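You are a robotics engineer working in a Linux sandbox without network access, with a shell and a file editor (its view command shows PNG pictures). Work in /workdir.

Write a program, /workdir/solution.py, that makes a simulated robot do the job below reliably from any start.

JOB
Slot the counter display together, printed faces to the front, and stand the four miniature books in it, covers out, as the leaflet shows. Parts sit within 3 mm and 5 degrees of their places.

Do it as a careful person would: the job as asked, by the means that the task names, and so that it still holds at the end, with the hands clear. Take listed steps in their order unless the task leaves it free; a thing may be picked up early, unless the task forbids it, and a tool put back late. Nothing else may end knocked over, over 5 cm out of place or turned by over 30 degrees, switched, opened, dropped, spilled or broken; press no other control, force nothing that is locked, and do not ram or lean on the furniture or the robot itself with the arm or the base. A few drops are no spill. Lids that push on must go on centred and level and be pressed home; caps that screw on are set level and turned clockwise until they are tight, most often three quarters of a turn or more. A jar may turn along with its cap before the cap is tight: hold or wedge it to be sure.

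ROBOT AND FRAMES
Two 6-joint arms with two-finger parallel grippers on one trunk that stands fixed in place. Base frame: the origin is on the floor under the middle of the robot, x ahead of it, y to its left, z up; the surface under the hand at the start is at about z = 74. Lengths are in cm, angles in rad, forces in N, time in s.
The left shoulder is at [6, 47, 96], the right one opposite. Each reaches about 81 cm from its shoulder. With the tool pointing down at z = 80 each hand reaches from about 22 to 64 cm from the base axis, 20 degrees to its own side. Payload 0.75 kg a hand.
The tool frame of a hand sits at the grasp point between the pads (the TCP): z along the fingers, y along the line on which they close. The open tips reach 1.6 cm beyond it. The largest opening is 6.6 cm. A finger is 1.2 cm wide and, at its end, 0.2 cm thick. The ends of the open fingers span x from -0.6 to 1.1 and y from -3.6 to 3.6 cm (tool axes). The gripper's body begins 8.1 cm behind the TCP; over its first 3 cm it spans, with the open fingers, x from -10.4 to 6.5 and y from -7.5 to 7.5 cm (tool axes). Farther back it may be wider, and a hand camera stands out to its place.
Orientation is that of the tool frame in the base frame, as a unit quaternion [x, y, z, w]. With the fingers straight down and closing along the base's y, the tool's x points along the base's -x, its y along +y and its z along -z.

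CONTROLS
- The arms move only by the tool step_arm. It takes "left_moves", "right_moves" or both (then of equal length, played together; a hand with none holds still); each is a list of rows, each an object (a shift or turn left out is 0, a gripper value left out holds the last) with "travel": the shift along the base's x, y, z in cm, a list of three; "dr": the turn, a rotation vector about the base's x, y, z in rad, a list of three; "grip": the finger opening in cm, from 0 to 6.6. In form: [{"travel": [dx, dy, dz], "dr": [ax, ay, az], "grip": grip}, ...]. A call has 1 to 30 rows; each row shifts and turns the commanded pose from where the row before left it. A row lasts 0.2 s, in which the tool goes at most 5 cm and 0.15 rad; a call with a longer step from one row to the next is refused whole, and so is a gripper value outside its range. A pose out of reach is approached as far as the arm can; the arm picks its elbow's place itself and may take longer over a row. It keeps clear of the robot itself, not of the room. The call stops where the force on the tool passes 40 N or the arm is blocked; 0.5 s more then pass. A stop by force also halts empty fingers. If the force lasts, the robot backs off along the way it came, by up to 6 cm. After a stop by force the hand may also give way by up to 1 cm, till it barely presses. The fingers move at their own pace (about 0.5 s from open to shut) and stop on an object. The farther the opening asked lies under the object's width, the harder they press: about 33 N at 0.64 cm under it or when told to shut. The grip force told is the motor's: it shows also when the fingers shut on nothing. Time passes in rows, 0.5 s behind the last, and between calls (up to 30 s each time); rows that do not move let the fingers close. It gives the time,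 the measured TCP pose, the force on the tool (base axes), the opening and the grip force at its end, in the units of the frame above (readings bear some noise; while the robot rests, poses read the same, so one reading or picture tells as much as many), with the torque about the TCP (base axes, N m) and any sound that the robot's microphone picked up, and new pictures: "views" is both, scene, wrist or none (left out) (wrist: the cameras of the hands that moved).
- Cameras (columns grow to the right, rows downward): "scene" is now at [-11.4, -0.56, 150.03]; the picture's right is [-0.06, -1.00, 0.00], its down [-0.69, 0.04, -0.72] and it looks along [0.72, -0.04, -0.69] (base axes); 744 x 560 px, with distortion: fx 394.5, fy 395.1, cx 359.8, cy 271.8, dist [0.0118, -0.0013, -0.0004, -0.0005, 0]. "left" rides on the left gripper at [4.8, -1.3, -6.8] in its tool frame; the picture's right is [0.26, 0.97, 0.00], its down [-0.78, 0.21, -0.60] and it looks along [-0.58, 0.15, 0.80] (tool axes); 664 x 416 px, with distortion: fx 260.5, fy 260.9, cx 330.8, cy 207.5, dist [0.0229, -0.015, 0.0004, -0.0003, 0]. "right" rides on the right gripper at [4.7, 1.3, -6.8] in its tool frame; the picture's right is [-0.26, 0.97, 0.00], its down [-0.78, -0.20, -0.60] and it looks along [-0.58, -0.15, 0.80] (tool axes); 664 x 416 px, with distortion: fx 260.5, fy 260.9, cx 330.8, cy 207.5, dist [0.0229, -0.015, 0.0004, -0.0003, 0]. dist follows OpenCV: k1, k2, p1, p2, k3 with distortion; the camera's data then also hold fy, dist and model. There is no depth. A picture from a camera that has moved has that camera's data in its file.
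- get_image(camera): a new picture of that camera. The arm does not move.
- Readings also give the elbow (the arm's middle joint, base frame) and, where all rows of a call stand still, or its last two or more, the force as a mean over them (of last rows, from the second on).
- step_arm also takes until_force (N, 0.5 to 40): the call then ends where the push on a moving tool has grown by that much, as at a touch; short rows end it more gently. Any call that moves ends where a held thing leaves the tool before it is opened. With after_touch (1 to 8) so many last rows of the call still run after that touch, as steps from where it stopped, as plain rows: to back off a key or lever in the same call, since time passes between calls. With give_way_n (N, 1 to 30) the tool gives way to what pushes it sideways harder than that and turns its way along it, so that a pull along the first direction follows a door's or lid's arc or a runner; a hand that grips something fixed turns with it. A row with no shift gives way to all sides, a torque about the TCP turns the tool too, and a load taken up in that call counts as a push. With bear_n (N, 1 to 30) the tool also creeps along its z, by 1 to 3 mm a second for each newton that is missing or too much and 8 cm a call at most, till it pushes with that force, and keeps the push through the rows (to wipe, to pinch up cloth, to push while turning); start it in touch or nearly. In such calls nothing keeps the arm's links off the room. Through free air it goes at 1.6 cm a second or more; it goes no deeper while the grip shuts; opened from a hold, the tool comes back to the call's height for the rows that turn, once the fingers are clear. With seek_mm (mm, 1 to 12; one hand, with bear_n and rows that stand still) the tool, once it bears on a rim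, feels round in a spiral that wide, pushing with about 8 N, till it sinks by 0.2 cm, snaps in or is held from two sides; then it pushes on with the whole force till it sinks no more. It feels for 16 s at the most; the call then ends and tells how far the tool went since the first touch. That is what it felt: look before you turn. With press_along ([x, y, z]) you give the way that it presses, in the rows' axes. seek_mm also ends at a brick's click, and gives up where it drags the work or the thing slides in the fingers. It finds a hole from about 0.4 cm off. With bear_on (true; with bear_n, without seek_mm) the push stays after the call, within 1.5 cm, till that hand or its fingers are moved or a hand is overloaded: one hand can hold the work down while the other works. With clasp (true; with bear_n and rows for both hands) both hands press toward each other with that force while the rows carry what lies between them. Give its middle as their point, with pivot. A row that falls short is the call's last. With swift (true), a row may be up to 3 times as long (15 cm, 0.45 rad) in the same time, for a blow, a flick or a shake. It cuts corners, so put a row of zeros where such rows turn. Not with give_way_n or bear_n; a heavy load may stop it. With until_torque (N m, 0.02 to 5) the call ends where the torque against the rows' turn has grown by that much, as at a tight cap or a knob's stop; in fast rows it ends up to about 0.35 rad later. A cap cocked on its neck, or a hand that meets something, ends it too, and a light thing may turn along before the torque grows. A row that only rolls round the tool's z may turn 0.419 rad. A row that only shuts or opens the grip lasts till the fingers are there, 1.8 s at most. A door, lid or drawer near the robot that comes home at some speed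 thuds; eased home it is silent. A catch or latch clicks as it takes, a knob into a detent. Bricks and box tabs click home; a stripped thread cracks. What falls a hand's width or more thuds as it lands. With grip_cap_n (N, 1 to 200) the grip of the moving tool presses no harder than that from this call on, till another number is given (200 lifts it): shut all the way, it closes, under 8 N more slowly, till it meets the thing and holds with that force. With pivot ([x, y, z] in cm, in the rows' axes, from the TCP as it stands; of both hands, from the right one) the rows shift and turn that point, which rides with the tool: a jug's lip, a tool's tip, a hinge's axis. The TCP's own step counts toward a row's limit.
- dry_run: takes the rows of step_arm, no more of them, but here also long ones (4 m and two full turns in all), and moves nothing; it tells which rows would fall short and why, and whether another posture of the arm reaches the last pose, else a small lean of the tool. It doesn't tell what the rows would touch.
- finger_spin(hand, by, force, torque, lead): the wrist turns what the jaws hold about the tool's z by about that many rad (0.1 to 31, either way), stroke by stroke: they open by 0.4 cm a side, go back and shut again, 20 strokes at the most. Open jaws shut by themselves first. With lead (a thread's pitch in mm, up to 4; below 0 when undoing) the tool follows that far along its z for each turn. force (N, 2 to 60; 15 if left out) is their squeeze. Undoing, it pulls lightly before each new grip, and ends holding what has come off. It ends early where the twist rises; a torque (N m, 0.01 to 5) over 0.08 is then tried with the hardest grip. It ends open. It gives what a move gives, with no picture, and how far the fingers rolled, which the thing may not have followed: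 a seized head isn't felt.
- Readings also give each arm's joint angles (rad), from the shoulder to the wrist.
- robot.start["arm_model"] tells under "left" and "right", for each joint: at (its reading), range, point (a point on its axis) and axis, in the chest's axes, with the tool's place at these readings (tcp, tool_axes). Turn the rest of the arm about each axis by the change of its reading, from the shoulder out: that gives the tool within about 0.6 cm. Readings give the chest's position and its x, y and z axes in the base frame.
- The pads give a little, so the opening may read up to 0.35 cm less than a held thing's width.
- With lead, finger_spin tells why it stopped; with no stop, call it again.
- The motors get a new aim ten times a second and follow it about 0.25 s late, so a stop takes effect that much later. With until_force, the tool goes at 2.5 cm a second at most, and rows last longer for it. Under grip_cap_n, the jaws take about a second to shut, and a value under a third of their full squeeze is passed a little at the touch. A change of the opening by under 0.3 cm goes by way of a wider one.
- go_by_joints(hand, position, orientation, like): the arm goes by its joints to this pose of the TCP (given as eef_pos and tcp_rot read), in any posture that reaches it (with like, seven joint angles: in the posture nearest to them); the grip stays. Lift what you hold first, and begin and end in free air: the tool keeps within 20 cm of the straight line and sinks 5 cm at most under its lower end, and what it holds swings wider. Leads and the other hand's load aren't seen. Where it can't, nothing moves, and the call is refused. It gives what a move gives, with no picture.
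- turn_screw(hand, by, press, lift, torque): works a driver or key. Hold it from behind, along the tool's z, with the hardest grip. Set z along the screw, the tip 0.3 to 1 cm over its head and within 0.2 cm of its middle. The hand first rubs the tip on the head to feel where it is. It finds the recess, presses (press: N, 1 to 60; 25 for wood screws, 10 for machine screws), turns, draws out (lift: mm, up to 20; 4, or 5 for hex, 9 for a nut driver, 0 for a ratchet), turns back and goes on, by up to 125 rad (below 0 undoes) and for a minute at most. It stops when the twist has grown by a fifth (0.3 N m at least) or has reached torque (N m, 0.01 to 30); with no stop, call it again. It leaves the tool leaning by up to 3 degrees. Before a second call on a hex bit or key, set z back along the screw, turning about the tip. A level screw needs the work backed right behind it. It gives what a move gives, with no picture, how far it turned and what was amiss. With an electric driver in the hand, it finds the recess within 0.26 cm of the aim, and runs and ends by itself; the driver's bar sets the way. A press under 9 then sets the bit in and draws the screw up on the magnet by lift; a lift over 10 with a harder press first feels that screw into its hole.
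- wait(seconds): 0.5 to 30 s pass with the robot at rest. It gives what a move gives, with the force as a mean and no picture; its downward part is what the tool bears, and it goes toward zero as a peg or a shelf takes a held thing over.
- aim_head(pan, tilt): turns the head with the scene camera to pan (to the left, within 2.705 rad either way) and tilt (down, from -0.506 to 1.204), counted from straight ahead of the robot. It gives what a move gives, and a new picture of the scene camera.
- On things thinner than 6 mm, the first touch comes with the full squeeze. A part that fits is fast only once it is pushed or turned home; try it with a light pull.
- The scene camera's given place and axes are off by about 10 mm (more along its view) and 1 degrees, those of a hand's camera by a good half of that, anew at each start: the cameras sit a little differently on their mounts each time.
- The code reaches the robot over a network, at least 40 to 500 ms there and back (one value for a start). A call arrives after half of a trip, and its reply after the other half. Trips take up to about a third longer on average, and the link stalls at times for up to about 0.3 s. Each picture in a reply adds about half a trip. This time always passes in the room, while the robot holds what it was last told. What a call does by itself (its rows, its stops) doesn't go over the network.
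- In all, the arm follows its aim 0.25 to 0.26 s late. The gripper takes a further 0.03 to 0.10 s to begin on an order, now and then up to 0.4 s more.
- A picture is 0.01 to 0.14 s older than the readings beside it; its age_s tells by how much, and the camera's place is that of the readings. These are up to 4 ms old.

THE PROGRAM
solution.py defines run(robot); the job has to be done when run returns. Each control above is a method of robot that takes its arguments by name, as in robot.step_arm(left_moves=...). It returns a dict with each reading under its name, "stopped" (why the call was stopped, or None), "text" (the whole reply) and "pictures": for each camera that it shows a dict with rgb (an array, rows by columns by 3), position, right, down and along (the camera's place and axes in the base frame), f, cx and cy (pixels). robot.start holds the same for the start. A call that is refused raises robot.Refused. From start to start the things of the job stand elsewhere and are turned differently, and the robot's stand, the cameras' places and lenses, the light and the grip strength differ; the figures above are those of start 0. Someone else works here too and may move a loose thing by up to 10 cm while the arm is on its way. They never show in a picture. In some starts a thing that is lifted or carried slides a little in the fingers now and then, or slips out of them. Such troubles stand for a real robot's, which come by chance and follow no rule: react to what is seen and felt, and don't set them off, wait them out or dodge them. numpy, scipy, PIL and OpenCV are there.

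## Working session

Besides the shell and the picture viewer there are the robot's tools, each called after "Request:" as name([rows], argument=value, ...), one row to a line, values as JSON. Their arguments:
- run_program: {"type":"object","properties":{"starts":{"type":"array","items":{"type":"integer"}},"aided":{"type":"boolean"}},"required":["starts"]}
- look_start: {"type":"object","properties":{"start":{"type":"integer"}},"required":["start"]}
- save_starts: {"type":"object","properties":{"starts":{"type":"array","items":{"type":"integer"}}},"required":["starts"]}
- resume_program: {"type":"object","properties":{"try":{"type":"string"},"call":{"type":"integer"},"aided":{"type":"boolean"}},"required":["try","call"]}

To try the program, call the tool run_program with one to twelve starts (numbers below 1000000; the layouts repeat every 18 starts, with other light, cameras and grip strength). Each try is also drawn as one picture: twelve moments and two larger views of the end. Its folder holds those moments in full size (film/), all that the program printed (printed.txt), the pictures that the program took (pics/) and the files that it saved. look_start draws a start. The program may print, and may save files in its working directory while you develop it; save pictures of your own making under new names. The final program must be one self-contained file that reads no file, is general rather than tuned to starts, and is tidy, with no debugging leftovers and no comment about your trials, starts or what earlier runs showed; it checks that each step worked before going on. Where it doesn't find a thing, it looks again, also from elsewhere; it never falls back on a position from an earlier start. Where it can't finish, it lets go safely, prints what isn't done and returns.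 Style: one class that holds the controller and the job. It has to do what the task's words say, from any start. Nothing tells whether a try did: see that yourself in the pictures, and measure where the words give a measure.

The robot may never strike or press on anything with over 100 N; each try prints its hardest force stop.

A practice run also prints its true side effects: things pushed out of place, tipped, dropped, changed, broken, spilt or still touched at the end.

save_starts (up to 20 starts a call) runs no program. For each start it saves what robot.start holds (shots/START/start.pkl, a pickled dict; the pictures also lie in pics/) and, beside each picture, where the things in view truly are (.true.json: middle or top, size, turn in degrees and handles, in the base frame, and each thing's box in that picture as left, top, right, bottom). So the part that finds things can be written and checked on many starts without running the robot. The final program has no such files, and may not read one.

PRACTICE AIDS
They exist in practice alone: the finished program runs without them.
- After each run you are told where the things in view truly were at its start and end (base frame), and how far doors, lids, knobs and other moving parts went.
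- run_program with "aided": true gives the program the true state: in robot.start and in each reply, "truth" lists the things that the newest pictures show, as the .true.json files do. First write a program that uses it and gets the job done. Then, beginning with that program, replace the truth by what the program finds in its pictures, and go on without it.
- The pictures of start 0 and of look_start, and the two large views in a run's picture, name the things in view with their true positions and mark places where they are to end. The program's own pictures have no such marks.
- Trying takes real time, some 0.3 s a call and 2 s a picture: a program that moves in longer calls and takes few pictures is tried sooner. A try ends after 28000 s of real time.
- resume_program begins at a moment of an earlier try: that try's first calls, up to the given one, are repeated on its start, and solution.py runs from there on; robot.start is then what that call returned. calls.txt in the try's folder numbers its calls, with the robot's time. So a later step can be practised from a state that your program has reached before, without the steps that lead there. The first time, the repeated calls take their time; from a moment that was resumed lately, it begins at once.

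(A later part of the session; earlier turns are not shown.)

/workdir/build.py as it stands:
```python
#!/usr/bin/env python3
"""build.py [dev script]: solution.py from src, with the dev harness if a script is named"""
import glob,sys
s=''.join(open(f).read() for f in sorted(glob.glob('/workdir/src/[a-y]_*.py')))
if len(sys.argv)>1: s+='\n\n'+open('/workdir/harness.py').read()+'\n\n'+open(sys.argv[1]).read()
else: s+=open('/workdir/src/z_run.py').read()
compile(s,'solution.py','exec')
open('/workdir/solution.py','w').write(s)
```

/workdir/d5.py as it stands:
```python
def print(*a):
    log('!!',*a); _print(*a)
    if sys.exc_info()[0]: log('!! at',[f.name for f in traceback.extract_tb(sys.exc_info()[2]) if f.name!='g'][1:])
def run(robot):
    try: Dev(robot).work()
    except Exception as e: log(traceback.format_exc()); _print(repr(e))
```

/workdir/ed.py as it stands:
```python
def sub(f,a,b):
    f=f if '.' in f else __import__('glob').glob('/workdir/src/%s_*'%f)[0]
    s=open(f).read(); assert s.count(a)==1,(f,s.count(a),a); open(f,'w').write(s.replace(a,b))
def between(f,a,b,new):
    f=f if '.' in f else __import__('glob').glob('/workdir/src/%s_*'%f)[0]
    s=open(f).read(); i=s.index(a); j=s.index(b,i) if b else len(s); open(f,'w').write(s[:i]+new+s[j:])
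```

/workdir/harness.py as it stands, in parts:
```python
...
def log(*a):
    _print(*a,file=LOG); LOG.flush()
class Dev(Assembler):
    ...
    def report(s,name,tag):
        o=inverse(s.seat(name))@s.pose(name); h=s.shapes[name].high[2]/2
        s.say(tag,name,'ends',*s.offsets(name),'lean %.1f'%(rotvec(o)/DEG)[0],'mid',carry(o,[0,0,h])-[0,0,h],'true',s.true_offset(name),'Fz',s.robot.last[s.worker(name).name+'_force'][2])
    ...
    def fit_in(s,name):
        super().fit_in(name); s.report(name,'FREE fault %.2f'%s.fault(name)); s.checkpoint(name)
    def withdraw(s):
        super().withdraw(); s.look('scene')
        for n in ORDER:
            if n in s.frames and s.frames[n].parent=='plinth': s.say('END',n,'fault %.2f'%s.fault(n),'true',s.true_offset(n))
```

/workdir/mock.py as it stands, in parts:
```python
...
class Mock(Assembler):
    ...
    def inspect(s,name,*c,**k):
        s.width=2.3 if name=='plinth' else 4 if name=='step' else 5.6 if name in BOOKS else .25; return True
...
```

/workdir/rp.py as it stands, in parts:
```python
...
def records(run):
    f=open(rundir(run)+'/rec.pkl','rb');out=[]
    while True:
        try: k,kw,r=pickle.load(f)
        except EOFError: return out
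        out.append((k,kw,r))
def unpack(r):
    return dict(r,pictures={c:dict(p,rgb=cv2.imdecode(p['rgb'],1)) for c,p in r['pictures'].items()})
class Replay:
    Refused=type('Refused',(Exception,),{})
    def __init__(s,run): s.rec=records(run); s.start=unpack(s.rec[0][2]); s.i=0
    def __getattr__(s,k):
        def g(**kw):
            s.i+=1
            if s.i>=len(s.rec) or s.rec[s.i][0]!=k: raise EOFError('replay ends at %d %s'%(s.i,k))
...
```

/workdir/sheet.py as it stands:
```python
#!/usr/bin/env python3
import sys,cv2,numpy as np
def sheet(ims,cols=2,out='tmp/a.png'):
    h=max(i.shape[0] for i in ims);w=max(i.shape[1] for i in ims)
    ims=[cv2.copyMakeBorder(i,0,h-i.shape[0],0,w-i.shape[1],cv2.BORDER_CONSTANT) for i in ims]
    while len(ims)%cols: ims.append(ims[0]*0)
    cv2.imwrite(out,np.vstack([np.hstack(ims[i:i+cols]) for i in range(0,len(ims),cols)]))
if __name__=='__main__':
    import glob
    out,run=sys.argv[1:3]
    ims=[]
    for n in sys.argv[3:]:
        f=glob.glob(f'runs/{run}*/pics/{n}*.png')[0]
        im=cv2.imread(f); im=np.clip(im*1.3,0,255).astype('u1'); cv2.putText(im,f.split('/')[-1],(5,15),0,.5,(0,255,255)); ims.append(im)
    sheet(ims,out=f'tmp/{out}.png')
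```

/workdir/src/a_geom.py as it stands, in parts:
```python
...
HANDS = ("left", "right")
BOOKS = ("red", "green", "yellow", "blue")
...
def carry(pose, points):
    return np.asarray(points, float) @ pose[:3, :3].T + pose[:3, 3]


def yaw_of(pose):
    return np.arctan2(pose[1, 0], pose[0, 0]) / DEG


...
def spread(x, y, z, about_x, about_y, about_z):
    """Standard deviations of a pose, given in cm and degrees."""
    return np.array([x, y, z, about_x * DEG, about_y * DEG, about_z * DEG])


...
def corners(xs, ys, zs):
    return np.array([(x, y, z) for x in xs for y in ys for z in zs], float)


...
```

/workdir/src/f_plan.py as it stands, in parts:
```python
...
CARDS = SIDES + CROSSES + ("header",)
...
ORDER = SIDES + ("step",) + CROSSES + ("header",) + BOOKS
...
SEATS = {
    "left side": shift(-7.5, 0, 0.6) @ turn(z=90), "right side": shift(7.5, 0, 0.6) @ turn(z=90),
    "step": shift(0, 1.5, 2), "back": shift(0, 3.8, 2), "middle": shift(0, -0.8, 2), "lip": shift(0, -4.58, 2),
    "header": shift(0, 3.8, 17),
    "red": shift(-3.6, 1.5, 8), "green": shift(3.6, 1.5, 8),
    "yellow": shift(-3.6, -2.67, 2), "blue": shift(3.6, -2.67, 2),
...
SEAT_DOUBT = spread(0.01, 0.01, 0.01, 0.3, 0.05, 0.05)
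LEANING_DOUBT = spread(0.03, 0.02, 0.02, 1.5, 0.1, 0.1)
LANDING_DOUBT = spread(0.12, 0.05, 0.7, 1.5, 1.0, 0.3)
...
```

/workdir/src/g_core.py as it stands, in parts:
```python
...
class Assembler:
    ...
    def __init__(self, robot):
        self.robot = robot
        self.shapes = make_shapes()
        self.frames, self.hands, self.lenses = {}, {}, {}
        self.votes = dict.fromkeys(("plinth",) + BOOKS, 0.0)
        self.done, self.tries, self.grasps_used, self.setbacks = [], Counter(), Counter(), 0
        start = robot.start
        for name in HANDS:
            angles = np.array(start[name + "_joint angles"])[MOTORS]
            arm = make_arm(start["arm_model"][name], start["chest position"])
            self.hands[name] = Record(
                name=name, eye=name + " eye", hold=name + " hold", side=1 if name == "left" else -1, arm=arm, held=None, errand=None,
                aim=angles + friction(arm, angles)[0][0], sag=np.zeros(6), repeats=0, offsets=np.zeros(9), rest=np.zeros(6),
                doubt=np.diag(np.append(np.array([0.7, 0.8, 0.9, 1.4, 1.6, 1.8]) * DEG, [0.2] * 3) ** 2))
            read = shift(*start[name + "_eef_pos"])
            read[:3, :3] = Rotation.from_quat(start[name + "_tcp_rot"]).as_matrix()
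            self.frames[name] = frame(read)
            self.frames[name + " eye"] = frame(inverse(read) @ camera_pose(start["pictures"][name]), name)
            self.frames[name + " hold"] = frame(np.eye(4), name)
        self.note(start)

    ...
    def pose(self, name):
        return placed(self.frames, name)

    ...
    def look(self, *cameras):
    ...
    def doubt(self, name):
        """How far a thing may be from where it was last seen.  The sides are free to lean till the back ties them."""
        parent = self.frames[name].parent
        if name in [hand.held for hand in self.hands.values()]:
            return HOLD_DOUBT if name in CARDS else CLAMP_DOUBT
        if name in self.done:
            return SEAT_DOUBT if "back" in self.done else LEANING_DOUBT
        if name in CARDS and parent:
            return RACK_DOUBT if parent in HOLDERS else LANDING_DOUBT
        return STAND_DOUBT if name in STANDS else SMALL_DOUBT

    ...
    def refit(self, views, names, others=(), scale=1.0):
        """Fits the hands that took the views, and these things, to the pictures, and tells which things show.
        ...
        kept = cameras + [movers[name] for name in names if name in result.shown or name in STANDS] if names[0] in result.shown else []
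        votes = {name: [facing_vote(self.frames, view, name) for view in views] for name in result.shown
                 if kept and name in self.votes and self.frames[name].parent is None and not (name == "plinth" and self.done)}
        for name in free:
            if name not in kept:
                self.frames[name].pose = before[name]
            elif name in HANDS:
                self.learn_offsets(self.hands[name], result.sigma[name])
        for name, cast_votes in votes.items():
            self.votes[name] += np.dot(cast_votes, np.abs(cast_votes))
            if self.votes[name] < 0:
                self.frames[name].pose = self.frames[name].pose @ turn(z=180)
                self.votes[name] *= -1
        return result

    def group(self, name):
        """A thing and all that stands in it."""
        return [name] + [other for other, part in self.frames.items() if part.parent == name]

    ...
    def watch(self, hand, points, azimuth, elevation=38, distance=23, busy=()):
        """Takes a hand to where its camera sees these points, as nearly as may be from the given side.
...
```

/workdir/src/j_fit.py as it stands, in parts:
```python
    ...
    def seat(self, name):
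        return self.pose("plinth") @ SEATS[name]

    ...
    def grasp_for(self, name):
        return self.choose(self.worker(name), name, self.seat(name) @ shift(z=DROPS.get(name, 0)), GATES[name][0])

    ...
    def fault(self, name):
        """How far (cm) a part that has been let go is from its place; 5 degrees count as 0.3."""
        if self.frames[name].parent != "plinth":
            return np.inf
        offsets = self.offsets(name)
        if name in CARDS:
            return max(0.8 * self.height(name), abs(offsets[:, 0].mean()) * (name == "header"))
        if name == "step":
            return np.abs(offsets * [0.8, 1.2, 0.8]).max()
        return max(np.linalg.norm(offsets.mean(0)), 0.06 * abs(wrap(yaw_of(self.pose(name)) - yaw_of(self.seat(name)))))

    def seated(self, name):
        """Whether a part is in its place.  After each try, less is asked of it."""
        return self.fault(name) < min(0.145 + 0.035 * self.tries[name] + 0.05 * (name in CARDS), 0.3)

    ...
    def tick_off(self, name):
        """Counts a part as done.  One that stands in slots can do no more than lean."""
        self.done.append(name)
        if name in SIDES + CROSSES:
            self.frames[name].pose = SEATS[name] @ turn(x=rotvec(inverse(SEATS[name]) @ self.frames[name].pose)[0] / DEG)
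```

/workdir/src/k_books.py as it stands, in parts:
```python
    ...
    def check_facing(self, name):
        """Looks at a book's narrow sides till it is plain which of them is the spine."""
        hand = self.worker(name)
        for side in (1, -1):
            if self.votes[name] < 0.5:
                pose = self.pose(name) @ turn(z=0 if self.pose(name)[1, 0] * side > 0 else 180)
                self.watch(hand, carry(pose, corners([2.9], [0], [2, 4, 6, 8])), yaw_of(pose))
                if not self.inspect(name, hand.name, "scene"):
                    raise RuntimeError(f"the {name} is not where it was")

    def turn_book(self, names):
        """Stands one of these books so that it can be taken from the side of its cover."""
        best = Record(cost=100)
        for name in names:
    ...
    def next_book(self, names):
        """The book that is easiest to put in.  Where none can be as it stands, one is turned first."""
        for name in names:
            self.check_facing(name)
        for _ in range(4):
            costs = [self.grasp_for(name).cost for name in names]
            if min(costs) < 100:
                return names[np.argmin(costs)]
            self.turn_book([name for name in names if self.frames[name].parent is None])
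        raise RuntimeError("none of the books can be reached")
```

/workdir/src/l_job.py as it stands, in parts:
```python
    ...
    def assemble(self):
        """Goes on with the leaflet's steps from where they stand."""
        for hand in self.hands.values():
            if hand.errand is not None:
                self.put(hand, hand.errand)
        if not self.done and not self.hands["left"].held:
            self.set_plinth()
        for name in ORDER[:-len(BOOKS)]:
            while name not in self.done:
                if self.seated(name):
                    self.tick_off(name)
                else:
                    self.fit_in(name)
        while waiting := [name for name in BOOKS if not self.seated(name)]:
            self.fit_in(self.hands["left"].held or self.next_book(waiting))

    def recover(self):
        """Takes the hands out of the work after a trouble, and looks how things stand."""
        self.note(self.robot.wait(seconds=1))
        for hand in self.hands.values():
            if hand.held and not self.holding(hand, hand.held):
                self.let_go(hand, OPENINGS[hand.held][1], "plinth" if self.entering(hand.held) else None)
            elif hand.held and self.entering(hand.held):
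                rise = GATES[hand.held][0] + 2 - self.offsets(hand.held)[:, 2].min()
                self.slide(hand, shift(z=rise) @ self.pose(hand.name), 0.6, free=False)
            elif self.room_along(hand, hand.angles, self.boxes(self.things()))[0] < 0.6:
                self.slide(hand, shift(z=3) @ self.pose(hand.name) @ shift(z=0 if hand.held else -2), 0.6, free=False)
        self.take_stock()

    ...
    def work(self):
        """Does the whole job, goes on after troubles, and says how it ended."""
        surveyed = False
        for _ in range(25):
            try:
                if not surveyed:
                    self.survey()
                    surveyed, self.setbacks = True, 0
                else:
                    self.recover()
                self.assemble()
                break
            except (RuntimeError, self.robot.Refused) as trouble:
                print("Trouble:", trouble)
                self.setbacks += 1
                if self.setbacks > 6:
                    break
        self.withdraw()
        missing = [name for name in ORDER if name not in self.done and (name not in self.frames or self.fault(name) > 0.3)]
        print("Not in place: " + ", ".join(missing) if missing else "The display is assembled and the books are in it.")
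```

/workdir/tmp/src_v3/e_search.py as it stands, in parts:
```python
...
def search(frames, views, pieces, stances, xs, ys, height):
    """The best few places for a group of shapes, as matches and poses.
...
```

```bash
cd /workdir && cat > p4.py <<'E'
from ed import *
sub('f','''LEANING_DOUBT =''','''NUDGE_DOUBT = spread(0.05, 0.05, 0.01, 0.05, 0.05, 0.7)
LEANING_DOUBT =''')
sub('g','''            return SEAT_DOUBT if "back" in self.done else LEANING_DOUBT
''','''            return NUDGE_DOUBT if name not in CARDS else SEAT_DOUBT if "back" in self.done else LEANING_DOUBT
''')
sub('g','''        if name in self.done:
            return NUDGE''','''        if name in self.done:
            return NUDGE''')
sub('g','''self.done, self.tries, self.grasps_used, self.setbacks = [], Counter(), Counter(), 0''',
 '''self.done, self.gone, self.tries, self.grasps_used, self.setbacks = [], set(), Counter(), Counter(), 0''')
sub('g','''        for name, cast_votes in votes.items():''','''        for name in self.done if kept else ():
            if result.count.get(name, 0) >= 60:
                (self.gone.add if result.share[name] < 0.16 else self.gone.discard)(name)
        for name, cast_votes in votes.items():''')
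sub('i','''            raise RuntimeError(f"the {name} is not where it was")

    def reach''','''            raise RuntimeError(f"the {name} is not where it was")
        if self.gone:
            raise RuntimeError(f"the {min(self.gone)} is no longer in its place")

    def reach''')
sub('k','''        """The book that is easiest to put in.  Where none can be as it stands, one is turned first."""
''','''        """The book that is easiest to put in, the left ones first.  Where none can be as it stands, one is turned."""
''')
sub('k','''costs = [self.grasp_for(name).cost for name in names]''','''costs = [self.grasp_for(name).cost + 0.3 * SEATS[name][0, 3] + 1.1 - 3 * bool(self.frames[name].parent) for name in names]''')
sub('k','if min(costs) < 100:','if min(costs) < 90:')
open('/workdir/src/k_books.py','a').write('''
    def review(self):
        """Looks at the books once more from above their covers, and takes those off the list that have moved."""
        hand, plinth = self.hands["left"], self.pose("plinth")
        tops = np.vstack([carry(self.seat(name), corners([-2.8, 2.8], [-1.1], [8.3])) for name in BOOKS])
        self.watch(hand, tops, yaw_of(plinth) - 90 + (0, -20, 20)[self.setbacks % 3], 50, 17)
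        for _ in range(3):
            result = self.refit(self.look(*HANDS), self.group("plinth"))
        for name in BOOKS:
            if name not in result.shown:
                raise RuntimeError(f"the {name} is not to be seen in its place")
            if self.fault(name) > 0.25 and not self.seated(name):
                self.done.remove(name)
''')
between('l','''        for name in ORDER[:-len(BOOKS)]:''','''    def recover''','''        while True:
            waiting = [name for name in ORDER if name not in self.done]
            if not waiting:
                self.review()
                if len(self.done) == len(ORDER):
                    return
            elif seated := [name for name in waiting if self.seated(name)]:
                self.tick_off(seated[0])
            else:
                self.fit_in(self.hands["left"].held or self.next_book(waiting) if waiting[0] in BOOKS else waiting[0])

''')
sub('l','''if name not in self.done and (name not in self.frames or self.fault(name) > 0.3)]''','''if name not in self.done or name in self.gone]''')
sub('j','''        if self.frames[name].parent != "plinth":''','''        if self.frames[name].parent != "plinth":''')
E
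python3 p4.py; grep -n "NUDGE" src/*.py; sed -n 1,25p src/l_job.py
```

```text
src/f_plan.py:59:NUDGE_DOUBT = spread(0.05, 0.05, 0.01, 0.05, 0.05, 0.7)
src/g_core.py:300:            return NUDGE_DOUBT if name not in CARDS else SEAT_DOUBT if "back" in self.done else LEANING_DOUBT

    # ------------------------------------------------------------ the job

    def assemble(self):
        """Goes on with the leaflet's steps from where they stand."""
        for hand in self.hands.values():
            if hand.errand is not None:
                self.put(hand, hand.errand)
        if not self.done and not self.hands["left"].held:
            self.set_plinth()
        while True:
            waiting = [name for name in ORDER if name not in self.done]
            if not waiting:
                self.review()
                if len(self.done) == len(ORDER):
                    return
            elif seated := [name for name in waiting if self.seated(name)]:
                self.tick_off(seated[0])
            else:
                self.fit_in(self.hands["left"].held or self.next_book(waiting) if waiting[0] in BOOKS else waiting[0])

    def recover(self):
        """Takes the hands out of the work after a trouble, and looks how things stand."""
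        self.note(self.robot.wait(seconds=1))
        for hand in self.hands.values():
```

```bash
cd /workdir && cat > p5.py <<'E'
from ed import *
sub('g','''        for name in self.done if kept else ():
            if result.count.get(name, 0) >= 60:
''','''        for name in self.done if kept else ():
            if name in CARDS and result.count.get(name, 0) >= 60:
''')
between('k','''        for _ in range(3):
            result = self.refit''',None,'''        unseen = {name for name in BOOKS if not self.inspect(name, *HANDS)}
        self.gone = self.gone - set(BOOKS) | unseen
        if self.gone:
            raise RuntimeError(f"the {min(self.gone)} is not to be seen in its place")
        self.done = [name for name in self.done if name not in BOOKS or self.fault(name) < 0.25 or self.seated(name)]
''')
sub('harness.py','''    def withdraw(s):''','''    def review(s):
        super().review()
        for n in BOOKS: s.report(n,'REVIEW fault %.2f'%s.fault(n))
    def withdraw(s):''')
E
python3 p5.py; ./build.py d5.py && python3 mock.py "m.assemble(); m.withdraw()" 3 1 2>&1 | cut -c1-400
```

```text
3 [ 36. -10.] 479s 200p 25cpu step:0.0 t0 | put [  8. -27.] -77 | drag -111 r2.7 | left:1.2 t30 | righ:2.0 t50 | step:1.0 t0 | back:0.3 t0 | midd:0.3 t0 | lip:2.4 t0 | head:0.3 t0 | yell:2.0 t35 | gree:0.9 t35 | blue:2.0 t35 | TURN | red:0.0 t0 | put [-0. -0.] -100 | red:1.2 t35
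1 [36.   1.5] 494s 192p 24cpu drag 81 r1.5 | drag 59 r2.8 | left:0.4 t10 | righ:0.6 t10 | step:1.3 t10 | back:5.9 t45 | midd:1.4 t10 | lip:2.6 t10 | head:0.9 t20 | red:0.9 t35 | yell:2.6 t25 | blue:2.0 t35 | gree:2.7 t25
```

Request:
run_program(starts=[38,39,41,44,46,47,48,49], aided=true)

```text
start 38: the program ran to its end; ended at 1163 s after 484 calls; force stops 0; side effects: none; picture: runs/023_start38/film.png
truly, at the start (base frame, cm): display plinth middle [55.7, 5.1, 75.0], turned 103.0 degrees; side panel middle [53.8, 32.5, 82.5], turned -91.0 degrees; side panel middle [53.8, 25.5, 82.5], turned -91.0 degrees; front lip middle [35.4, -25.9, 76.6], turned -95.0 degrees; middle panel middle [55.1, -27.7, 79.2], turned -95.0 degrees; back panel middle [60.9, -28.3, 83.3], turned -95.0 degrees; card step middle [38.1, -4.2, 77.0], turned 102.0 degrees; header sign middle [48.9, -27.2, 78.8], turned -95.0 degrees; red miniature book middle [42.1, 23.6, 78.9], turned -112.0 degrees; green miniature book middle [34.9, 33.3, 78.9], turned -111.0 degrees; yellow miniature book middle [42.5, 33.2, 78.9], turned -139.0 degrees; blue miniature book middle [36.7, 24.9, 78.9], turned 179.0 degrees; cross panel holder middle [48.4, -27.1, 75.0], turned -95.0 degrees; side panel holder middle [47.8, 29.4, 75.1], turned -91.0 degrees
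truly, at the end (base frame, cm): display plinth middle [36.5, -0.6, 75.0], turned -135.0 degrees; side panel middle [31.2, -5.9, 82.3], turned -135.0 degrees; side panel middle [41.8, 4.7, 82.3], turned -135.0 degrees; front lip middle [33.2, 2.6, 77.8], turned -135.0 degrees; middle panel middle [36.0, 0.0, 80.4], turned -135.0 degrees; back panel middle [39.2, -3.3, 84.5], turned -135.0 degrees; card step middle [37.6, -1.7, 79.0], turned -135.0 degrees; header sign middle [39.2, -3.3, 95.0], turned -135.0 degrees; red miniature book middle [40.1, 1.0, 86.1], turned 134.0 degrees; green miniature book middle [35.1, -4.1, 86.1], turned 135.0 degrees; yellow miniature book middle [37.1, 3.9, 80.1], turned 135.0 degrees; blue miniature book middle [32.1, -1.2, 80.1], turned 136.0 degrees; side panel holder middle [47.8, 29.4, 75.1], turned -91.0 degrees; cross panel holder middle [48.4, -27.1, 75.0], turned -95.0 degrees
The display is assembled and the books are in it.

start 39: the program ran to its end; ended at 1109 s after 517 calls; force stops 1, the hardest at 40 N; side effects: none; picture: runs/023_start39/film.png
truly, at the start (base frame, cm): display plinth middle [48.7, -12.1, 75.0], turned -24.0 degrees; side panel middle [53.4, 17.2, 82.5], turned -93.0 degrees; side panel middle [53.0, 10.2, 82.5], turned -93.0 degrees; front lip middle [33.6, -45.3, 76.6], turned -77.0 degrees; middle panel middle [52.9, -41.0, 79.2], turned -77.0 degrees; back panel middle [58.5, -39.7, 83.3], turned -77.0 degrees; card step middle [31.8, -16.6, 77.0], turned -86.0 degrees; header sign middle [46.8, -42.4, 78.8], turned -77.0 degrees; red miniature book middle [43.7, 10.8, 78.9], turned -19.0 degrees; green miniature book middle [36.6, 19.8, 78.9], turned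 177.0 degrees; yellow miniature book middle [43.1, 19.4, 78.9], turned 177.0 degrees; blue miniature book middle [36.0, 10.4, 78.9], turned 177.0 degrees; side panel holder middle [47.3, 14.5, 75.1], turned -93.0 degrees; cross panel holder middle [46.3, -42.5, 75.0], turned -77.0 degrees
truly, at the end (base frame, cm): display plinth middle [35.9, -10.3, 75.0], turned -135.0 degrees; side panel middle [30.6, -15.6, 82.3], turned -135.0 degrees; side panel middle [41.2, -5.0, 82.3], turned -135.0 degrees; front lip middle [32.7, -7.0, 77.8], turned -135.0 degrees; middle panel middle [35.3, -9.8, 80.4], turned -135.0 degrees; back panel middle [38.6, -13.0, 84.5], turned -135.0 degrees; card step middle [36.9, -11.3, 79.0], turned 45.0 degrees; header sign middle [38.5, -13.1, 95.0], turned -135.0 degrees; red miniature book middle [39.6, -8.7, 86.1], turned 136.0 degrees; green miniature book middle [34.4, -13.9, 86.1], turned 135.0 degrees; yellow miniature book middle [36.4, -5.9, 80.1], turned 135.0 degrees; blue miniature book middle [31.4, -10.9, 80.1], turned 136.0 degrees; cross panel holder middle [46.3, -42.5, 75.0], turned -77.0 degrees; side panel holder middle [47.3, 14.5, 75.1], turned -93.0 degrees
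Trouble: the left arm was stopped: stopped in row 6 (left hand): the held thing left the tool; the commanded pose is now the measured one
Trouble: the left arm was stopped: stopped in row 6 (left hand): the held thing left the tool; the commanded pose is now the measured one
The display is assembled and the books are in it.

start 41: the program ran to its end; ended at 957 s after 520 calls; force stops 0; side effects: none; picture: runs/023_start41/film.png
truly, at the start (base frame, cm): display plinth middle [47.7, -5.4, 75.0], turned 22.0 degrees; side panel middle [51.5, 21.5, 82.5], turned -89.0 degrees; side panel middle [51.6, 14.5, 82.5], turned -89.0 degrees; front lip middle [34.6, -36.3, 76.6], turned -83.0 degrees; middle panel middle [54.2, -33.9, 79.2], turned -83.0 degrees; back panel middle [60.0, -33.3, 83.3], turned -83.0 degrees; card step middle [41.7, -43.5, 77.8], turned -64.0 degrees; header sign middle [48.0, -34.7, 78.8], turned -83.0 degrees; red miniature book middle [41.1, 13.6, 78.9], turned -179.0 degrees; green miniature book middle [34.4, 20.8, 78.9], turned 57.0 degrees; yellow miniature book middle [41.0, 23.0, 78.9], turned -179.0 degrees; blue miniature book middle [34.6, 13.5, 78.9], turned -179.0 degrees; cross panel holder middle [47.5, -34.7, 75.0], turned -83.0 degrees; side panel holder middle [45.5, 18.3, 75.1], turned -89.0 degrees
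truly, at the end (base frame, cm): display plinth middle [35.5, -6.3, 75.0], turned -132.0 degrees; side panel middle [30.5, -11.9, 82.3], turned -132.0 degrees; side panel middle [40.5, -0.7, 82.3], turned -132.0 degrees; front lip middle [32.1, -3.2, 77.8], turned -132.0 degrees; middle panel middle [35.0, -5.8, 80.4], turned -132.0 degrees; back panel middle [38.4, -8.9, 84.5], turned -132.0 degrees; card step middle [36.7, -7.4, 79.0], turned 48.0 degrees; header sign middle [38.3, -8.9, 95.0], turned -132.0 degrees; red miniature book middle [39.0, -4.7, 86.1], turned 139.0 degrees; green miniature book middle [34.3, -10.1, 86.1], turned 137.0 degrees; yellow miniature book middle [35.9, -2.0, 80.1], turned 139.0 degrees; blue miniature book middle [31.1, -7.1, 80.1], turned 138.0 degrees; cross panel holder middle [47.5, -34.7, 75.0], turned -83.0 degrees; side panel holder middle [45.6, 18.3, 75.1], turned -89.0 degrees
The display is assembled and the books are in it.

start 44: the program ran to its end; ended at 951 s after 494 calls; force stops 0; side effects: none; picture: runs/023_start44/film.png
truly, at the start (base frame, cm): display plinth middle [46.6, -2.2, 75.0], turned -87.0 degrees; side panel middle [59.5, 24.3, 82.5], turned -102.0 degrees; side panel middle [58.0, 17.4, 82.5], turned -102.0 degrees; front lip middle [39.8, -30.3, 76.6], turned -80.0 degrees; middle panel middle [59.3, -26.9, 79.2], turned -80.0 degrees; back panel middle [65.0, -25.9, 83.3], turned -80.0 degrees; card step middle [44.0, -24.8, 77.8], turned 108.0 degrees; header sign middle [53.1, -28.0, 78.8], turned -80.0 degrees; red miniature book middle [47.6, 18.8, 78.9], turned 168.0 degrees; green miniature book middle [43.2, 29.4, 78.9], turned 168.0 degrees;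 yellow miniature book middle [49.6, 28.0, 78.9], turned 168.0 degrees; blue miniature book middle [39.8, 19.1, 78.9], turned -106.0 degrees; cross panel holder middle [52.6, -28.0, 75.0], turned -80.0 degrees; side panel holder middle [53.0, 22.5, 75.1], turned -102.0 degrees
truly, at the end (base frame, cm): display plinth middle [35.9, -5.6, 75.0], turned -135.0 degrees; side panel middle [30.6, -10.9, 82.3], turned -135.0 degrees; side panel middle [41.2, -0.3, 82.3], turned -135.0 degrees; front lip middle [32.7, -2.4, 77.8], turned -135.0 degrees; middle panel middle [35.3, -5.0, 80.4], turned -135.0 degrees; back panel middle [38.6, -8.3, 84.5], turned -135.0 degrees; card step middle [37.0, -6.7, 79.0], turned -135.0 degrees; header sign middle [38.6, -8.3, 95.0], turned -135.0 degrees; red miniature book middle [39.5, -4.1, 86.1], turned 136.0 degrees; green miniature book middle [34.3, -9.1, 86.1], turned 135.0 degrees; yellow miniature book middle [36.5, -1.1, 80.1], turned 135.0 degrees; blue miniature book middle [31.4, -6.4, 80.1], turned 136.0 degrees; cross panel holder middle [52.6, -28.0, 75.0], turned -80.0 degrees; side panel holder middle [53.0, 22.5, 75.1], turned -102.0 degrees
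The display is assembled and the books are in it.

start 46: the program ran to its end; ended at 1029 s after 526 calls; force stops 0; side effects: none; picture: runs/023_start46/film.png
truly, at the start (base frame, cm): display plinth middle [46.4, 3.2, 75.0], turned -139.0 degrees; side panel middle [57.0, 32.1, 82.5], turned -84.0 degrees; side panel middle [57.8, 25.2, 82.5], turned -84.0 degrees; front lip middle [38.2, -25.5, 76.6], turned -83.0 degrees; middle panel middle [57.8, -23.2, 79.2], turned -83.0 degrees; back panel middle [63.6, -22.5, 83.3], turned -83.0 degrees; card step middle [45.1, -29.9, 77.8], turned -81.0 degrees; header sign middle [51.6, -23.9, 78.8], turned -83.0 degrees; red miniature book middle [47.5, 23.1, 78.9], turned -174.0 degrees; green miniature book middle [41.5, 33.4, 78.9], turned 72.0 degrees; yellow miniature book middle [47.3, 34.3, 78.9], turned -161.0 degrees; blue miniature book middle [41.0, 22.4, 78.9], turned -174.0 degrees; side panel holder middle [51.4, 28.3, 75.1], turned -84.0 degrees; cross panel holder middle [51.1, -24.0, 75.0], turned -83.0 degrees
truly, at the end (base frame, cm): display plinth middle [36.6, -1.3, 75.0], turned -137.0 degrees; side panel middle [31.2, -6.5, 82.3], turned -136.0 degrees; side panel middle [42.0, 3.9, 82.3], turned -136.0 degrees; front lip middle [33.4, 2.0, 77.8], turned -136.0 degrees; middle panel middle [36.1, -0.7, 80.4], turned -136.0 degrees; back panel middle [39.2, -4.0, 84.5], turned -136.0 degrees; card step middle [37.7, -2.5, 79.0], turned 44.0 degrees; header sign middle [39.1, -4.2, 95.0], turned -136.0 degrees; red miniature book middle [40.2, 0.2, 86.1], turned 135.0 degrees; green miniature book middle [35.1, -4.8, 86.1], turned 134.0 degrees; yellow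 miniature book middle [37.5, 3.2, 80.1], turned 134.0 degrees; blue miniature book middle [32.1, -1.8, 80.1], turned 135.0 degrees; side panel holder middle [51.4, 28.3, 75.1], turned -84.0 degrees; cross panel holder middle [51.1, -24.0, 75.0], turned -83.0 degrees
Trouble: the plinth is not where it was
The display is assembled and the books are in it.

start 47: the program ran to its end; ended at 923 s after 489 calls; force stops 0; side effects: none; picture: runs/023_start47/film.png
truly, at the start (base frame, cm): display plinth middle [46.5, -1.7, 75.0], turned -157.0 degrees; side panel middle [59.0, 27.8, 82.5], turned -86.0 degrees; side panel middle [59.4, 20.8, 82.5], turned -86.0 degrees; front lip middle [41.2, -27.4, 76.6], turned -103.0 degrees; middle panel middle [60.5, -31.7, 79.2], turned -103.0 degrees; back panel middle [66.1, -33.0, 83.3], turned -103.0 degrees; card step middle [47.5, -28.8, 77.8], turned -103.0 degrees; header sign middle [54.3, -30.4, 78.8], turned -103.0 degrees; red miniature book middle [49.0, 19.3, 78.9], turned -176.0 degrees; green miniature book middle [41.9, 28.2, 78.9], turned -176.0 degrees; yellow miniature book middle [48.4, 28.6, 78.9], turned -176.0 degrees; blue miniature book middle [42.5, 18.8, 78.9], turned -176.0 degrees; cross panel holder middle [53.8, -30.2, 75.0], turned -103.0 degrees; side panel holder middle [53.2, 24.3, 75.1], turned -86.0 degrees
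truly, at the end (base frame, cm): display plinth middle [36.5, -6.3, 75.0], turned -137.0 degrees; side panel middle [31.0, -11.3, 82.3], turned -137.0 degrees; side panel middle [42.0, -1.2, 82.3], turned -137.0 degrees; front lip middle [33.4, -2.8, 77.8], turned -137.0 degrees; middle panel middle [36.0, -5.7, 80.4], turned -137.0 degrees; back panel middle [39.1, -9.1, 84.5], turned -137.0 degrees; card step middle [37.5, -7.4, 79.0], turned 43.0 degrees; header sign middle [39.2, -9.0, 95.0], turned -137.0 degrees; red miniature book middle [40.1, -5.0, 86.1], turned 133.0 degrees; green miniature book middle [35.0, -9.8, 86.1], turned 133.0 degrees; yellow miniature book middle [37.3, -1.8, 80.1], turned 133.0 degrees; blue miniature book middle [32.0, -6.8, 80.1], turned 134.0 degrees; cross panel holder middle [53.8, -30.2, 75.0], turned -103.0 degrees; side panel holder middle [53.2, 24.3, 75.1], turned -86.0 degrees
The display is assembled and the books are in it.

start 48: the program ran to its end; ended at 964 s after 492 calls; force stops 0; side effects: none; picture: runs/023_start48/film.png
truly, at the start (base frame, cm): display plinth middle [47.3, 0.0, 75.0], turned 40.0 degrees; side panel middle [53.9, 31.8, 82.5], turned -88.0 degrees; side panel middle [54.2, 24.8, 82.5], turned -88.0 degrees; front lip middle [34.5, -30.6, 76.6], turned -75.0 degrees; middle panel middle [53.6, -25.6, 79.2], turned -75.0 degrees; back panel middle [59.2, -24.1, 83.3], turned -75.0 degrees; card step middle [40.2, -27.5, 77.8], turned 98.0 degrees; header sign middle [47.5, -27.2, 78.8], turned -75.0 degrees; red miniature book middle [43.7, 23.6, 78.9], turned -178.0 degrees; green miniature book middle [35.3, 30.6, 78.9], turned -159.0 degrees; yellow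 miniature book middle [43.4, 33.0, 78.9], turned -178.0 degrees; blue miniature book middle [37.2, 23.3, 78.9], turned -178.0 degrees; cross panel holder middle [47.0, -27.3, 75.0], turned -75.0 degrees; side panel holder middle [48.1, 28.4, 75.1], turned -88.0 degrees
truly, at the end (base frame, cm): display plinth middle [35.6, -5.0, 75.0], turned -134.0 degrees; side panel middle [30.4, -10.4, 82.3], turned -134.0 degrees; side panel middle [40.8, 0.4, 82.3], turned -134.0 degrees; front lip middle [32.3, -1.8, 77.8], turned -134.0 degrees; middle panel middle [35.1, -4.5, 80.4], turned -134.0 degrees; back panel middle [38.3, -7.6, 84.5], turned -134.0 degrees; card step middle [36.7, -6.1, 79.0], turned -134.0 degrees; header sign middle [38.3, -7.7, 95.0], turned -134.0 degrees; red miniature book middle [39.1, -3.4, 86.1], turned 137.0 degrees; green miniature book middle [34.2, -8.5, 86.1], turned 136.0 degrees; yellow miniature book middle [36.2, -0.5, 80.1], turned 136.0 degrees; blue miniature book middle [31.2, -5.7, 80.1], turned 136.0 degrees; cross panel holder middle [47.0, -27.3, 75.0], turned -75.0 degrees; side panel holder middle [48.1, 28.4, 75.1], turned -88.0 degrees
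The display is assembled and the books are in it.

start 49: the program ran to its end; ended at 1324 s after 633 calls; force stops 0; side effects: none; picture: runs/023_start49/film.png
truly, at the start (base frame, cm): display plinth middle [42.6, 9.1, 75.0], turned -7.0 degrees; side panel middle [52.3, 34.9, 82.5], turned -84.0 degrees; side panel middle [52.9, 27.9, 82.5], turned -84.0 degrees; front lip middle [33.6, -20.2, 76.6], turned -91.0 degrees; middle panel middle [53.4, -20.4, 79.2], turned -91.0 degrees; back panel middle [59.2, -20.5, 83.3], turned -91.0 degrees; card step middle [36.1, -6.1, 77.0], turned 2.0 degrees; header sign middle [47.1, -20.3, 78.8], turned -91.0 degrees; red miniature book middle [42.6, 26.1, 78.9], turned -174.0 degrees; green miniature book middle [35.2, 34.8, 78.9], turned -174.0 degrees; yellow miniature book middle [41.6, 35.4, 78.9], turned -174.0 degrees; blue miniature book middle [36.1, 25.4, 78.9], turned -174.0 degrees; side panel holder middle [46.6, 31.2, 75.1], turned -84.0 degrees; cross panel holder middle [46.6, -20.3, 75.0], turned -91.0 degrees
truly, at the end (base frame, cm): display plinth middle [36.5, 5.0, 75.0], turned -133.0 degrees; side panel middle [31.3, -0.4, 82.3], turned -133.0 degrees; side panel middle [41.6, 10.5, 82.3], turned -133.0 degrees; front lip middle [33.1, 8.2, 77.8], turned -133.0 degrees; middle panel middle [35.9, 5.6, 80.4], turned -133.0 degrees; back panel middle [39.2, 2.5, 84.5], turned -133.0 degrees; card step middle [37.5, 3.9, 79.0], turned -133.0 degrees; header sign middle [39.2, 2.5, 95.0], turned -133.0 degrees; red miniature book middle [40.1, 6.7, 86.1], turned 138.0 degrees; green miniature book middle [35.1, 1.5, 86.1], turned 137.0 degrees; yellow miniature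 book middle [36.8, 9.6, 80.1], turned 137.0 degrees; blue miniature book middle [32.1, 4.3, 80.1], turned 136.0 degrees; side panel holder middle [46.6, 31.2, 75.1], turned -84.0 degrees; cross panel holder middle [46.6, -20.3, 75.0], turned -91.0 degrees
Trouble: the header does not go in
The display is assembled and the books are in it.
```

```bash
cd /workdir; cp -r src tmp/src_v4; ./sm 023 | sed -E 's/ (left side|right side|back|middle|lip) +\[[^]]*\]( yaw -?1)?//g; s/  */ /g' | cut -c1-520
```

```text
== runs/023_start38
put-step left side@245(.01) right side@322(.01) step@413(.08) back@518(.01) middle@609(.02) lip@699(.00) header@772(.02) yellow@888(.05) green@967(.09) blue@1047(.09) red@1129(.11) step [. .06 .] header [0 .02 .] red [-.08 -.09 -.] yaw -1 green [-.14 -.02 -.] yellow [-.01 -.09 -.] blue [-.06 -.02 -.] yaw 1 
 The display is assembled and the books are in it. 

== runs/023_start39
put-step left side@228(.06) right side@286(.07) step@376(.12) back@457(.06) middle@531(.00) lip@604(.00) header@665(.09) yellow@746(.10) green@817(.04) blue@882(.09) 
 Trouble: the left arm was stopped: stopped in row 6 (left hand): the held thing left the tool; the commanded pose is now the measured one 
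 at [assemble, next_book, turn_book, take, take, slide, slide, play, send] 
 Trouble: the left arm was stopped: stopped in row 6 (left hand): the held thing left the tool; the commanded pose is now the measured one 
 at [assemble, next_book, turn_book, take, take, slide, slide, play, send] put-red red@1078(.18) step [. -.09 .] yaw -180 header [.14 .02 .] red [-.15 -.02 -.] yaw 1 green [.01 -.02 -.] yellow [.14 -.09 -.] blue [.01 -.09 -.] yaw 1 
 The display is assembled and the books are in it. 

== runs/023_start41
left side@168(.02) right side@225(.05) step@309(.07) back@376(.05) middle@436(.00) lip@515(.00) header@581(.08) red@662(.26) red@714(.07) yellow@786(.14) green@858(.08) blue@939(.15) step [.01 .13 .] yaw -180 header [.06 .02 .] red [.07 .03 -.] yaw 1 green [.03 .15 -.] yaw -1 yellow [.14 .09 -.] yaw 1 blue [-.06 -.06 -.] 
 The display is assembled and the books are in it. 

== runs/023_start44
put-step left side@191(.06) right side@245(.03) step@330(.24) step@379(.11) back@454(.05) middle@526(.00) lip@597(.00) header@660(.05) red@727(.06) yellow@790(.11) green@864(.17) blue@931(.11) step [. .06 .] header [. .02 .] red [-.01 -.02 -.] yaw 1 green [.01 -.16 -.] yellow [-.01 -.09 -.] blue [.15 .05 -.] yaw 1 
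 The display is assembled and the books are in it. 

== runs/023_start46

 Trouble: the plinth is not where it was 
 at [assemble, set_plinth, set_plinth, drag, drag, expect] left side@164(.09) right side@222(.00) step@293(.20) step@338(.08) back@431(.04) middle@518(.00) lip@595(.00) header@667(.18) red@748(.19) red@793(.18) yellow@856(.12) green@931(.11) blue@1009(.12) step [.01 .13 .] yaw -179 header [.15 .03 .] yaw 1 red [-.06 -.14 -.] yaw 2 green [-.12 .04 -.] yaw 1 yellow [-.13 -.01 -.] yaw 1 blue [.03 -.03 -.] yaw 2 
 The display is assembled and the books are in it. 

== runs/023_start47
left side@128(.03) right side@185(.01) step@261(.26) step@302(.11) back@409(.08) middle@495(.00) lip@572(.00) header@627(.11) red@690(.06) yellow@744(.05) green@806(.24) green@840(.08) blue@901(.08) step [.02 -.01 .] yaw -180 header [-.13 .02 .] red [.08 0 -.] green [-.12 .04 -.] yellow [-.05 -.08 -.] blue [.03 -.03 -.] yaw 1 
 The display is assembled and the books are in it. 

== runs/023_start48
left side@201(.08) right side@271(.09) step@354(.16) back@445(.02) middle@515(.00) lip@589(.01) header@647(.04) red@720(.23) red@754(.10) yellow@811(.10) green@880(.10) blue@943(.05) step [.03 .06 .] header [.07 .02 .] red [.02 -.09 -.] yaw 1 green [-.11 -.08 -.] yellow [-.05 -.02 -.] blue [-.04 -.01 -.] 
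 The display is assembled and the books are in it. 

== runs/023_start49
put-step left side@185(.02) right side@257(.02) step@358(.08) back@455(.02) middle@539(.01) lip@626(.00) 
 Trouble: the header does not go in 
 at [assemble, fit_in, fit_in, thread] header@968(.03) red@1043(.10) yellow@1118(.15) green@1188(.06) blue@1259(.22) blue@1301(.09) step [.12 -.02 .] header [-.01 -.12 .] red [-.1 -.03 -.] yaw 1 green [-.09 -.14 -.] yellow [.03 -.25 -.] blue [-.09 -.07 -.] yaw -1 
 The display is assembled and the books are in it. 
```

```bash
cd /workdir && W=170 ./lg2 023_start39 "checkpoint blue" | sed -E 's/ends .* lean/lean/' | grep -vE "^\[[0-9]+ [0-9]+s\] (cross|lip|header|middle|back|side|left side|right side|plinth|step|green|yellow|blue) " | head -44; python3 - <<'E'
exec(open('/workdir/rp.py').read().split("if __name__")[0])
for i,(k,kw,r) in enumerate(records('023_start39')):
    if r.get('stopped') or 432<i<470 and k=='step_arm' and r['left_finger_gap']<6: print(i,r['time'],r['left_finger_gap'],r['left_finger_force'],r['left_force'],r['stopped'],[(t['centre'],t['tilt']) for t in r.get('truth',[]) if 'red' in t['name']])
E
```

```text
[419 882s] == checkpoint blue
[419 882s] facing red 1.65->1.65 [.47 0 .] .0
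[419 882s] TAKE red cost .0 tilt 0
[420 893s] reckon left [0 0 9. 0 -5. -3.]
[422 893s] fit#99 left+scene red 90/0.94 moved [-.02 -.02 -.01 -.05 .01 -.34] err [.48 -.03 -.01] -.3 .7s
[423 898s] stroke l miss [.15 -.09 .07] rot [-.1 .3 -.4]
[425 898s] fit#100 left+scene red 87/0.95 moved [.08 -.02 -.01 -.04 .03 .15] err [.52 .04 -.02] -.2 .9s
[426 904s] THRUST l miss [-.07 .03 -.08] rot [.4 -.3 -.5]
[427 906s] gap left .0 -> 5.52
!! Trouble: the left arm was stopped: stopped in row 6 (left hand): the held thing left the tool; the commanded pose is now the measured one
!! at ['assemble', 'next_book', 'turn_book', 'take', 'take', 'slide', 'slide', 'play', 'send']
[428 908s] RECOVER
[431 913s] gap left 6.35 -> 6.35
[433 918s] reckon left [-3. 0 . -8. 0 -1.]
[434 921s] reckon right [4. 0 . -6. 0 12.]
[437 921s] fit#101 scene+left+right cross holder 389/0.51 right side 57/0.46 red 57/0.33 moved [-.05 -.35 0 0 . -.73] err [.24 -.22 -.01] -.6 2.4s
[437 921s] fit#102 scene+left+right red 57/0.83 moved [0 .05 0 -.02 -.01 -.05] err [.54 -.03 -.] .6 1.8s
[437 921s] red [44.14 10.77 74.8] 73 err [.54 -.03 -.] .6 vote .67
[437 921s] facing red .67->0.67 [.54 -.03 -.] .6
[437 921s] TAKE red cost .3 tilt 0
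[438 939s] reckon left [. 0 14. 0 -13. 3.]
[440 939s] fit#103 left+scene red 90/0.97 moved [.01 .14 -.02 .12 -.06 -1.06] err [.41 .02 -.03] -.5 .9s
[441 944s] stroke l miss [.06 .09 -.07] rot [.3 .2 .3]
[443 944s] fit#104 left+scene red 80/0.96 moved [-.04 -.07 -.02 .05 -.08 .] err [.47 -.05 -.05] -.5 .9s
[444 950s] THRUST l miss [-.02 .04 .05] rot [.1 .1 .3]
[445 952s] gap left .0 -> 5.53
!! Trouble: the left arm was stopped: stopped in row 6 (left hand): the held thing left the tool; the commanded pose is now the measured one
!! at ['assemble', 'next_book', 'turn_book', 'take', 'take', 'slide', 'slide', 'play', 'send']
[446 955s] RECOVER
[449 959s] gap left 6.35 -> 6.39
[451 967s] reckon left [-3. 0 . 0 . -12.]
[454 967s] fit#105 scene+left+right cross holder 384/0.54 right side 58/0.48 red 57/0.33 moved [.11 -.08 0 0 . -.07] err [.18 -.35 -.01] -.6 2.9s
[454 967s] fit#106 scene+left+right red 57/0.82 moved [-.01 .01 -.01 -.02 0 -.03] err [.48 -.12 -.01] 1.5 1.6s
[454 967s] red [44.08 10.58 74.79] 72 err [.48 -.12 -.01] 1.5 vote .66
[454 967s] facing red .66->0.66 [.48 -.12 -.01] 1.5
[454 967s] TAKE red cost .5 tilt 10
[455 982s] reckon left [. 0 6. 0 -10. 3.]
[457 982s] fit#107 left+scene red 86/0.94 moved [.06 .04 -.02 -.04 -.01 -1.71] err [.45 -.06 -.03] -.3 .8s
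[458 986s] stroke l miss [-.02 -.11 -.06] rot [.4 0 -.2]
[460 986s] fit#108 left+scene red 76/0.96 moved [-.03 -.08 -.02 -.02 .03 .32] err [.52 -.11 -.05] .1 1.1s
[461 993s] THRUST l miss [.16 .01 .28] rot [0 .4 .4]
[462 994s] gap left .0 -> 5.53
[463 996s] PUT red [44.08 10.58 74.8] -100
[465 1006s] reckon left [. 0 1. 0 -3. 3.]
52 137.3 6.59 0.0 [-0.2, -0.5, 0.4] stopped in row 1 (right hand): the force on the tool passed its limit at 40 N (the readings are from after the stop); the commanded pose is now the measured one [([43.7, 10.8, 78.9], 0)]
428 908.3 0.0 16.0 [-0.5, -0.8, 0.6] stopped in row 6 (left hand): the held thing left the tool; the commanded pose is now the measured one [([43.6, 10.8, 78.9], 0)]
445 952.3 5.53 20.5 [0.9, -1.3, 7.2] None [([43.6, 10.7, 78.9], 0)]
446 955.0 0.0 16.1 [0.0, 1.0, 0.6] stopped in row 6 (left hand): the held thing left the tool; the commanded pose is now the measured one [([43.6, 10.7, 78.9], 0)]
448 957.8 0.0 16.0 [0.4, 0.5, -0.1] None [([43.6, 10.7, 78.9], 0)]
462 994.3 5.53 19.3 [-0.4, 0.9, 1.3] None [([43.7, 10.6, 78.9], 0)]
463 996.4 5.53 20.2 [0.0, 0.6, -3.1] None [([43.7, 10.7, 81.2], 0)]
464 1003.3 5.53 20.0 [-3.0, 2.9, -0.7] None [([44.1, 10.9, 82.9], 8)]
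465 1006.5 5.53 20.2 [-4.4, 3.1, -0.7] None [([43.8, 10.7, 82.1], 0)]
468 1011.0 5.53 20.3 [0.3, 0.6, 1.0] None [([43.8, 10.7, 80.0], 1)]
469 1014.8 5.53 20.3 [0.2, 0.0, 6.1] None [([43.8, 10.8, 78.9], 1)]
```

```bash
cd /workdir && cat > slips.py <<'E'
import re,sys,glob
import numpy as np
for d in sorted(glob.glob('/workdir/runs/%s_*'%sys.argv[1])):
    held=None; out=[]
    for l in open(d+'/log.txt'):
        m=re.search(r'TAKE ([a-z ]+) cost',l)
        if m: name=m[1]
        if re.search(r'gap \w+ 0.0 ->',l) and 'name' in dir(): held=name
        elif re.search(r' gap ',l): held=None
        m=re.search(r'fit#(\d+) \S+ ([a-z ]+) \d+/(\S+).*moved \[([^]]*)\]',l)
        if m and held==m[2]:
            v=np.array(m[4].split(),float)
            if np.abs(v[:3]).max()>.6 or np.abs(v[3:]).max()>3.5: out.append('#%s %s %s'%(m[1],m[2],v.round(1)))
    print(d[-11:],*out,sep='\n   ')
E
python3 slips.py 023 | cut -c1-100; W=150 ./lg2 023_start39 "463 996s" | head -8;  W=150 ./lg2 023_start39 | grep -E "^\[(4[5-9]|5[0-9]) " ; python3 - <<'E'
exec(open('/workdir/rp.py').read().split("if __name__")[0])
R=records('023_start39')
for i in (50,51,52,53,54,428): k,kw,r=R[i]; print(i,k,str(kw)[:90],r.get('right_eef_pos'),r.get('right_force'),r.get('right_finger_gap'))
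print(R[428][2]['text'][:900])
E
```

```text
023_start38
   #87 green [ 0.1  0.1 -0.8 -0.  -1.2  0.6]
023_start39
023_start41
023_start44
023_start46
   #12 left side [ 1.1 -0.2 -0.1 -0.5 -0.1 -0.1]
023_start47
   #46 back [ 0.8  0.1 -0.   0.4 -3.2 -0. ]
023_start48
   #77 red [ 0.1 -0.4 -0.7 -2.9 -1.4 -0.2]
023_start49
   #19 right side [-0.2  0.2 -0.7  0.3  0.9 -0.8]
[463 996s] PUT red [44.08 10.58 74.8] -100
[465 1006s] reckon left [. 0 1. 0 -3. 3.]
[467 1006s] fit#109 left+scene red 87/0.94 right side 34/0.45 moved [.11 0 .18 -.24 .69 .34] err [.23 -.27 -.09] -.9 .9s
[468 1011s] stroke l miss [.11 0 -.02] rot [. -.2 -.1]
[469 1015s] THRUST l miss [.04 -.01 .12] rot [.4 .1 -.1]
[471 1017s] gap left 6.6 -> 6.62
[474 1019s] fit#110 left+scene red 97/0.93 moved [.04 .08 -.02 -.01 .08 -.1] err [.37 -.18 -.02] .0 .8s
[475 1025s] reckon right [-4. 0 . 1. 0 -7.]
[45 126s] reckon right [. 0 . 2. -2. -.]
[47 126s] fit#8 right+scene plinth 283/0.60 moved [0 .22 0 0 0 -.03] err [.32 .01 .] -.6 .6s
[48 131s] stroke r miss [-.22 .07 .12] rot [.1 -.1 -.2]
[50 131s] fit#9 right+scene plinth 305/0.67 moved [-.03 0 . 0 0 .15] err [.34 .04 .] -.5 .5s
[51 136s] THRUST r miss [-.05 .29 -.53] rot [-.4 .2 .3]
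[52 137s] gap right .0 -> 1.75
[54 140s] gap right 2.7 -> 2.71
[57 142s] fit#10 right+scene plinth 364/0.61 moved [-.07 .11 0 -.01 0 -.41] err [.37 -.07 .] -.9 .8s
[57 142s] DRAG [37.07 -10.77] -129 to [36. -10.]
50 get_image {'camera': 'scene'} None None None
51 step_arm {'right_moves': [{'travel': [0.26408048897642544, 0.46720934001407954, 1.536870281641427], [31.39, -18.16, 77.58] [-4.8, -5.3, 14.9] 2.76
52 step_arm {'right_moves': [{'grip': 0.0}]} [31.43, -18.0, 77.62] [0.4, 1.6, 5.6] 1.75
53 step_arm {'right_moves': [{'travel': [0.4526001833161004, 0.33068236991841005, 1.036318743045257],  [31.5, -18.1, 78.09] [1.5, 1.4, -1.5] 1.82
54 step_arm {'right_moves': [{'grip': 2.7}]} [31.46, -18.06, 78.11] [0.3, 1.5, -1.7] 2.71
428 step_arm {'left_moves': [{'travel': [0.459638509149471, -0.4464328247227378, 2.7134580095900276], ' [24.62, -19.04, 89.5] [-0.8, -0.3, -0.3] 6.6
time: 908.3
left_eef_pos: [43.9, 10.69, 85.88]
left_tcp_rot: [0.175, 0.984, -0.011, 0.003]
left_force: [-0.5, -0.8, 0.6]
left_wrist_torque: [0.11, 0.02, -0.01]
left_finger_gap: 0.0
left_finger_force: 16.0
left_joint angles: [0.759, 0.689, 0.0, 1.204, 0.016, 1.23, 0.4]
left_elbow: [23.15, 30.77, 115.45]
right_eef_pos: [24.62, -19.04, 89.5]
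right_tcp_rot: [-0.42, 0.883, 0.113, 0.175]
right_force: [-0.8, -0.3, -0.3]
right_wrist_torque: [0.03, 0.02, 0.03]
right_finger_gap: 6.6
right_finger_force: 0.0
right_joint angles: [0.972, -0.127, 0.0, 2.375, 0.044, 0.475, 0.047]
right_elbow: [7.26, -45.24, 126.51]
left joints allow a turn about the tool's z of: [3.316, -2.618]
chest position: [-0.0, -0.0, 96.0]
chest axes: [[1.0, 0.0, 0.0], [0.0, 1.0, 0.0], [0.0, 0.0, 1.0]]
head pan, tilt: [0.002, 0.85]
stops so far: 1, the hardest at 40 N
stopped in row 6 (left hand): the held thing left the tool; the
```

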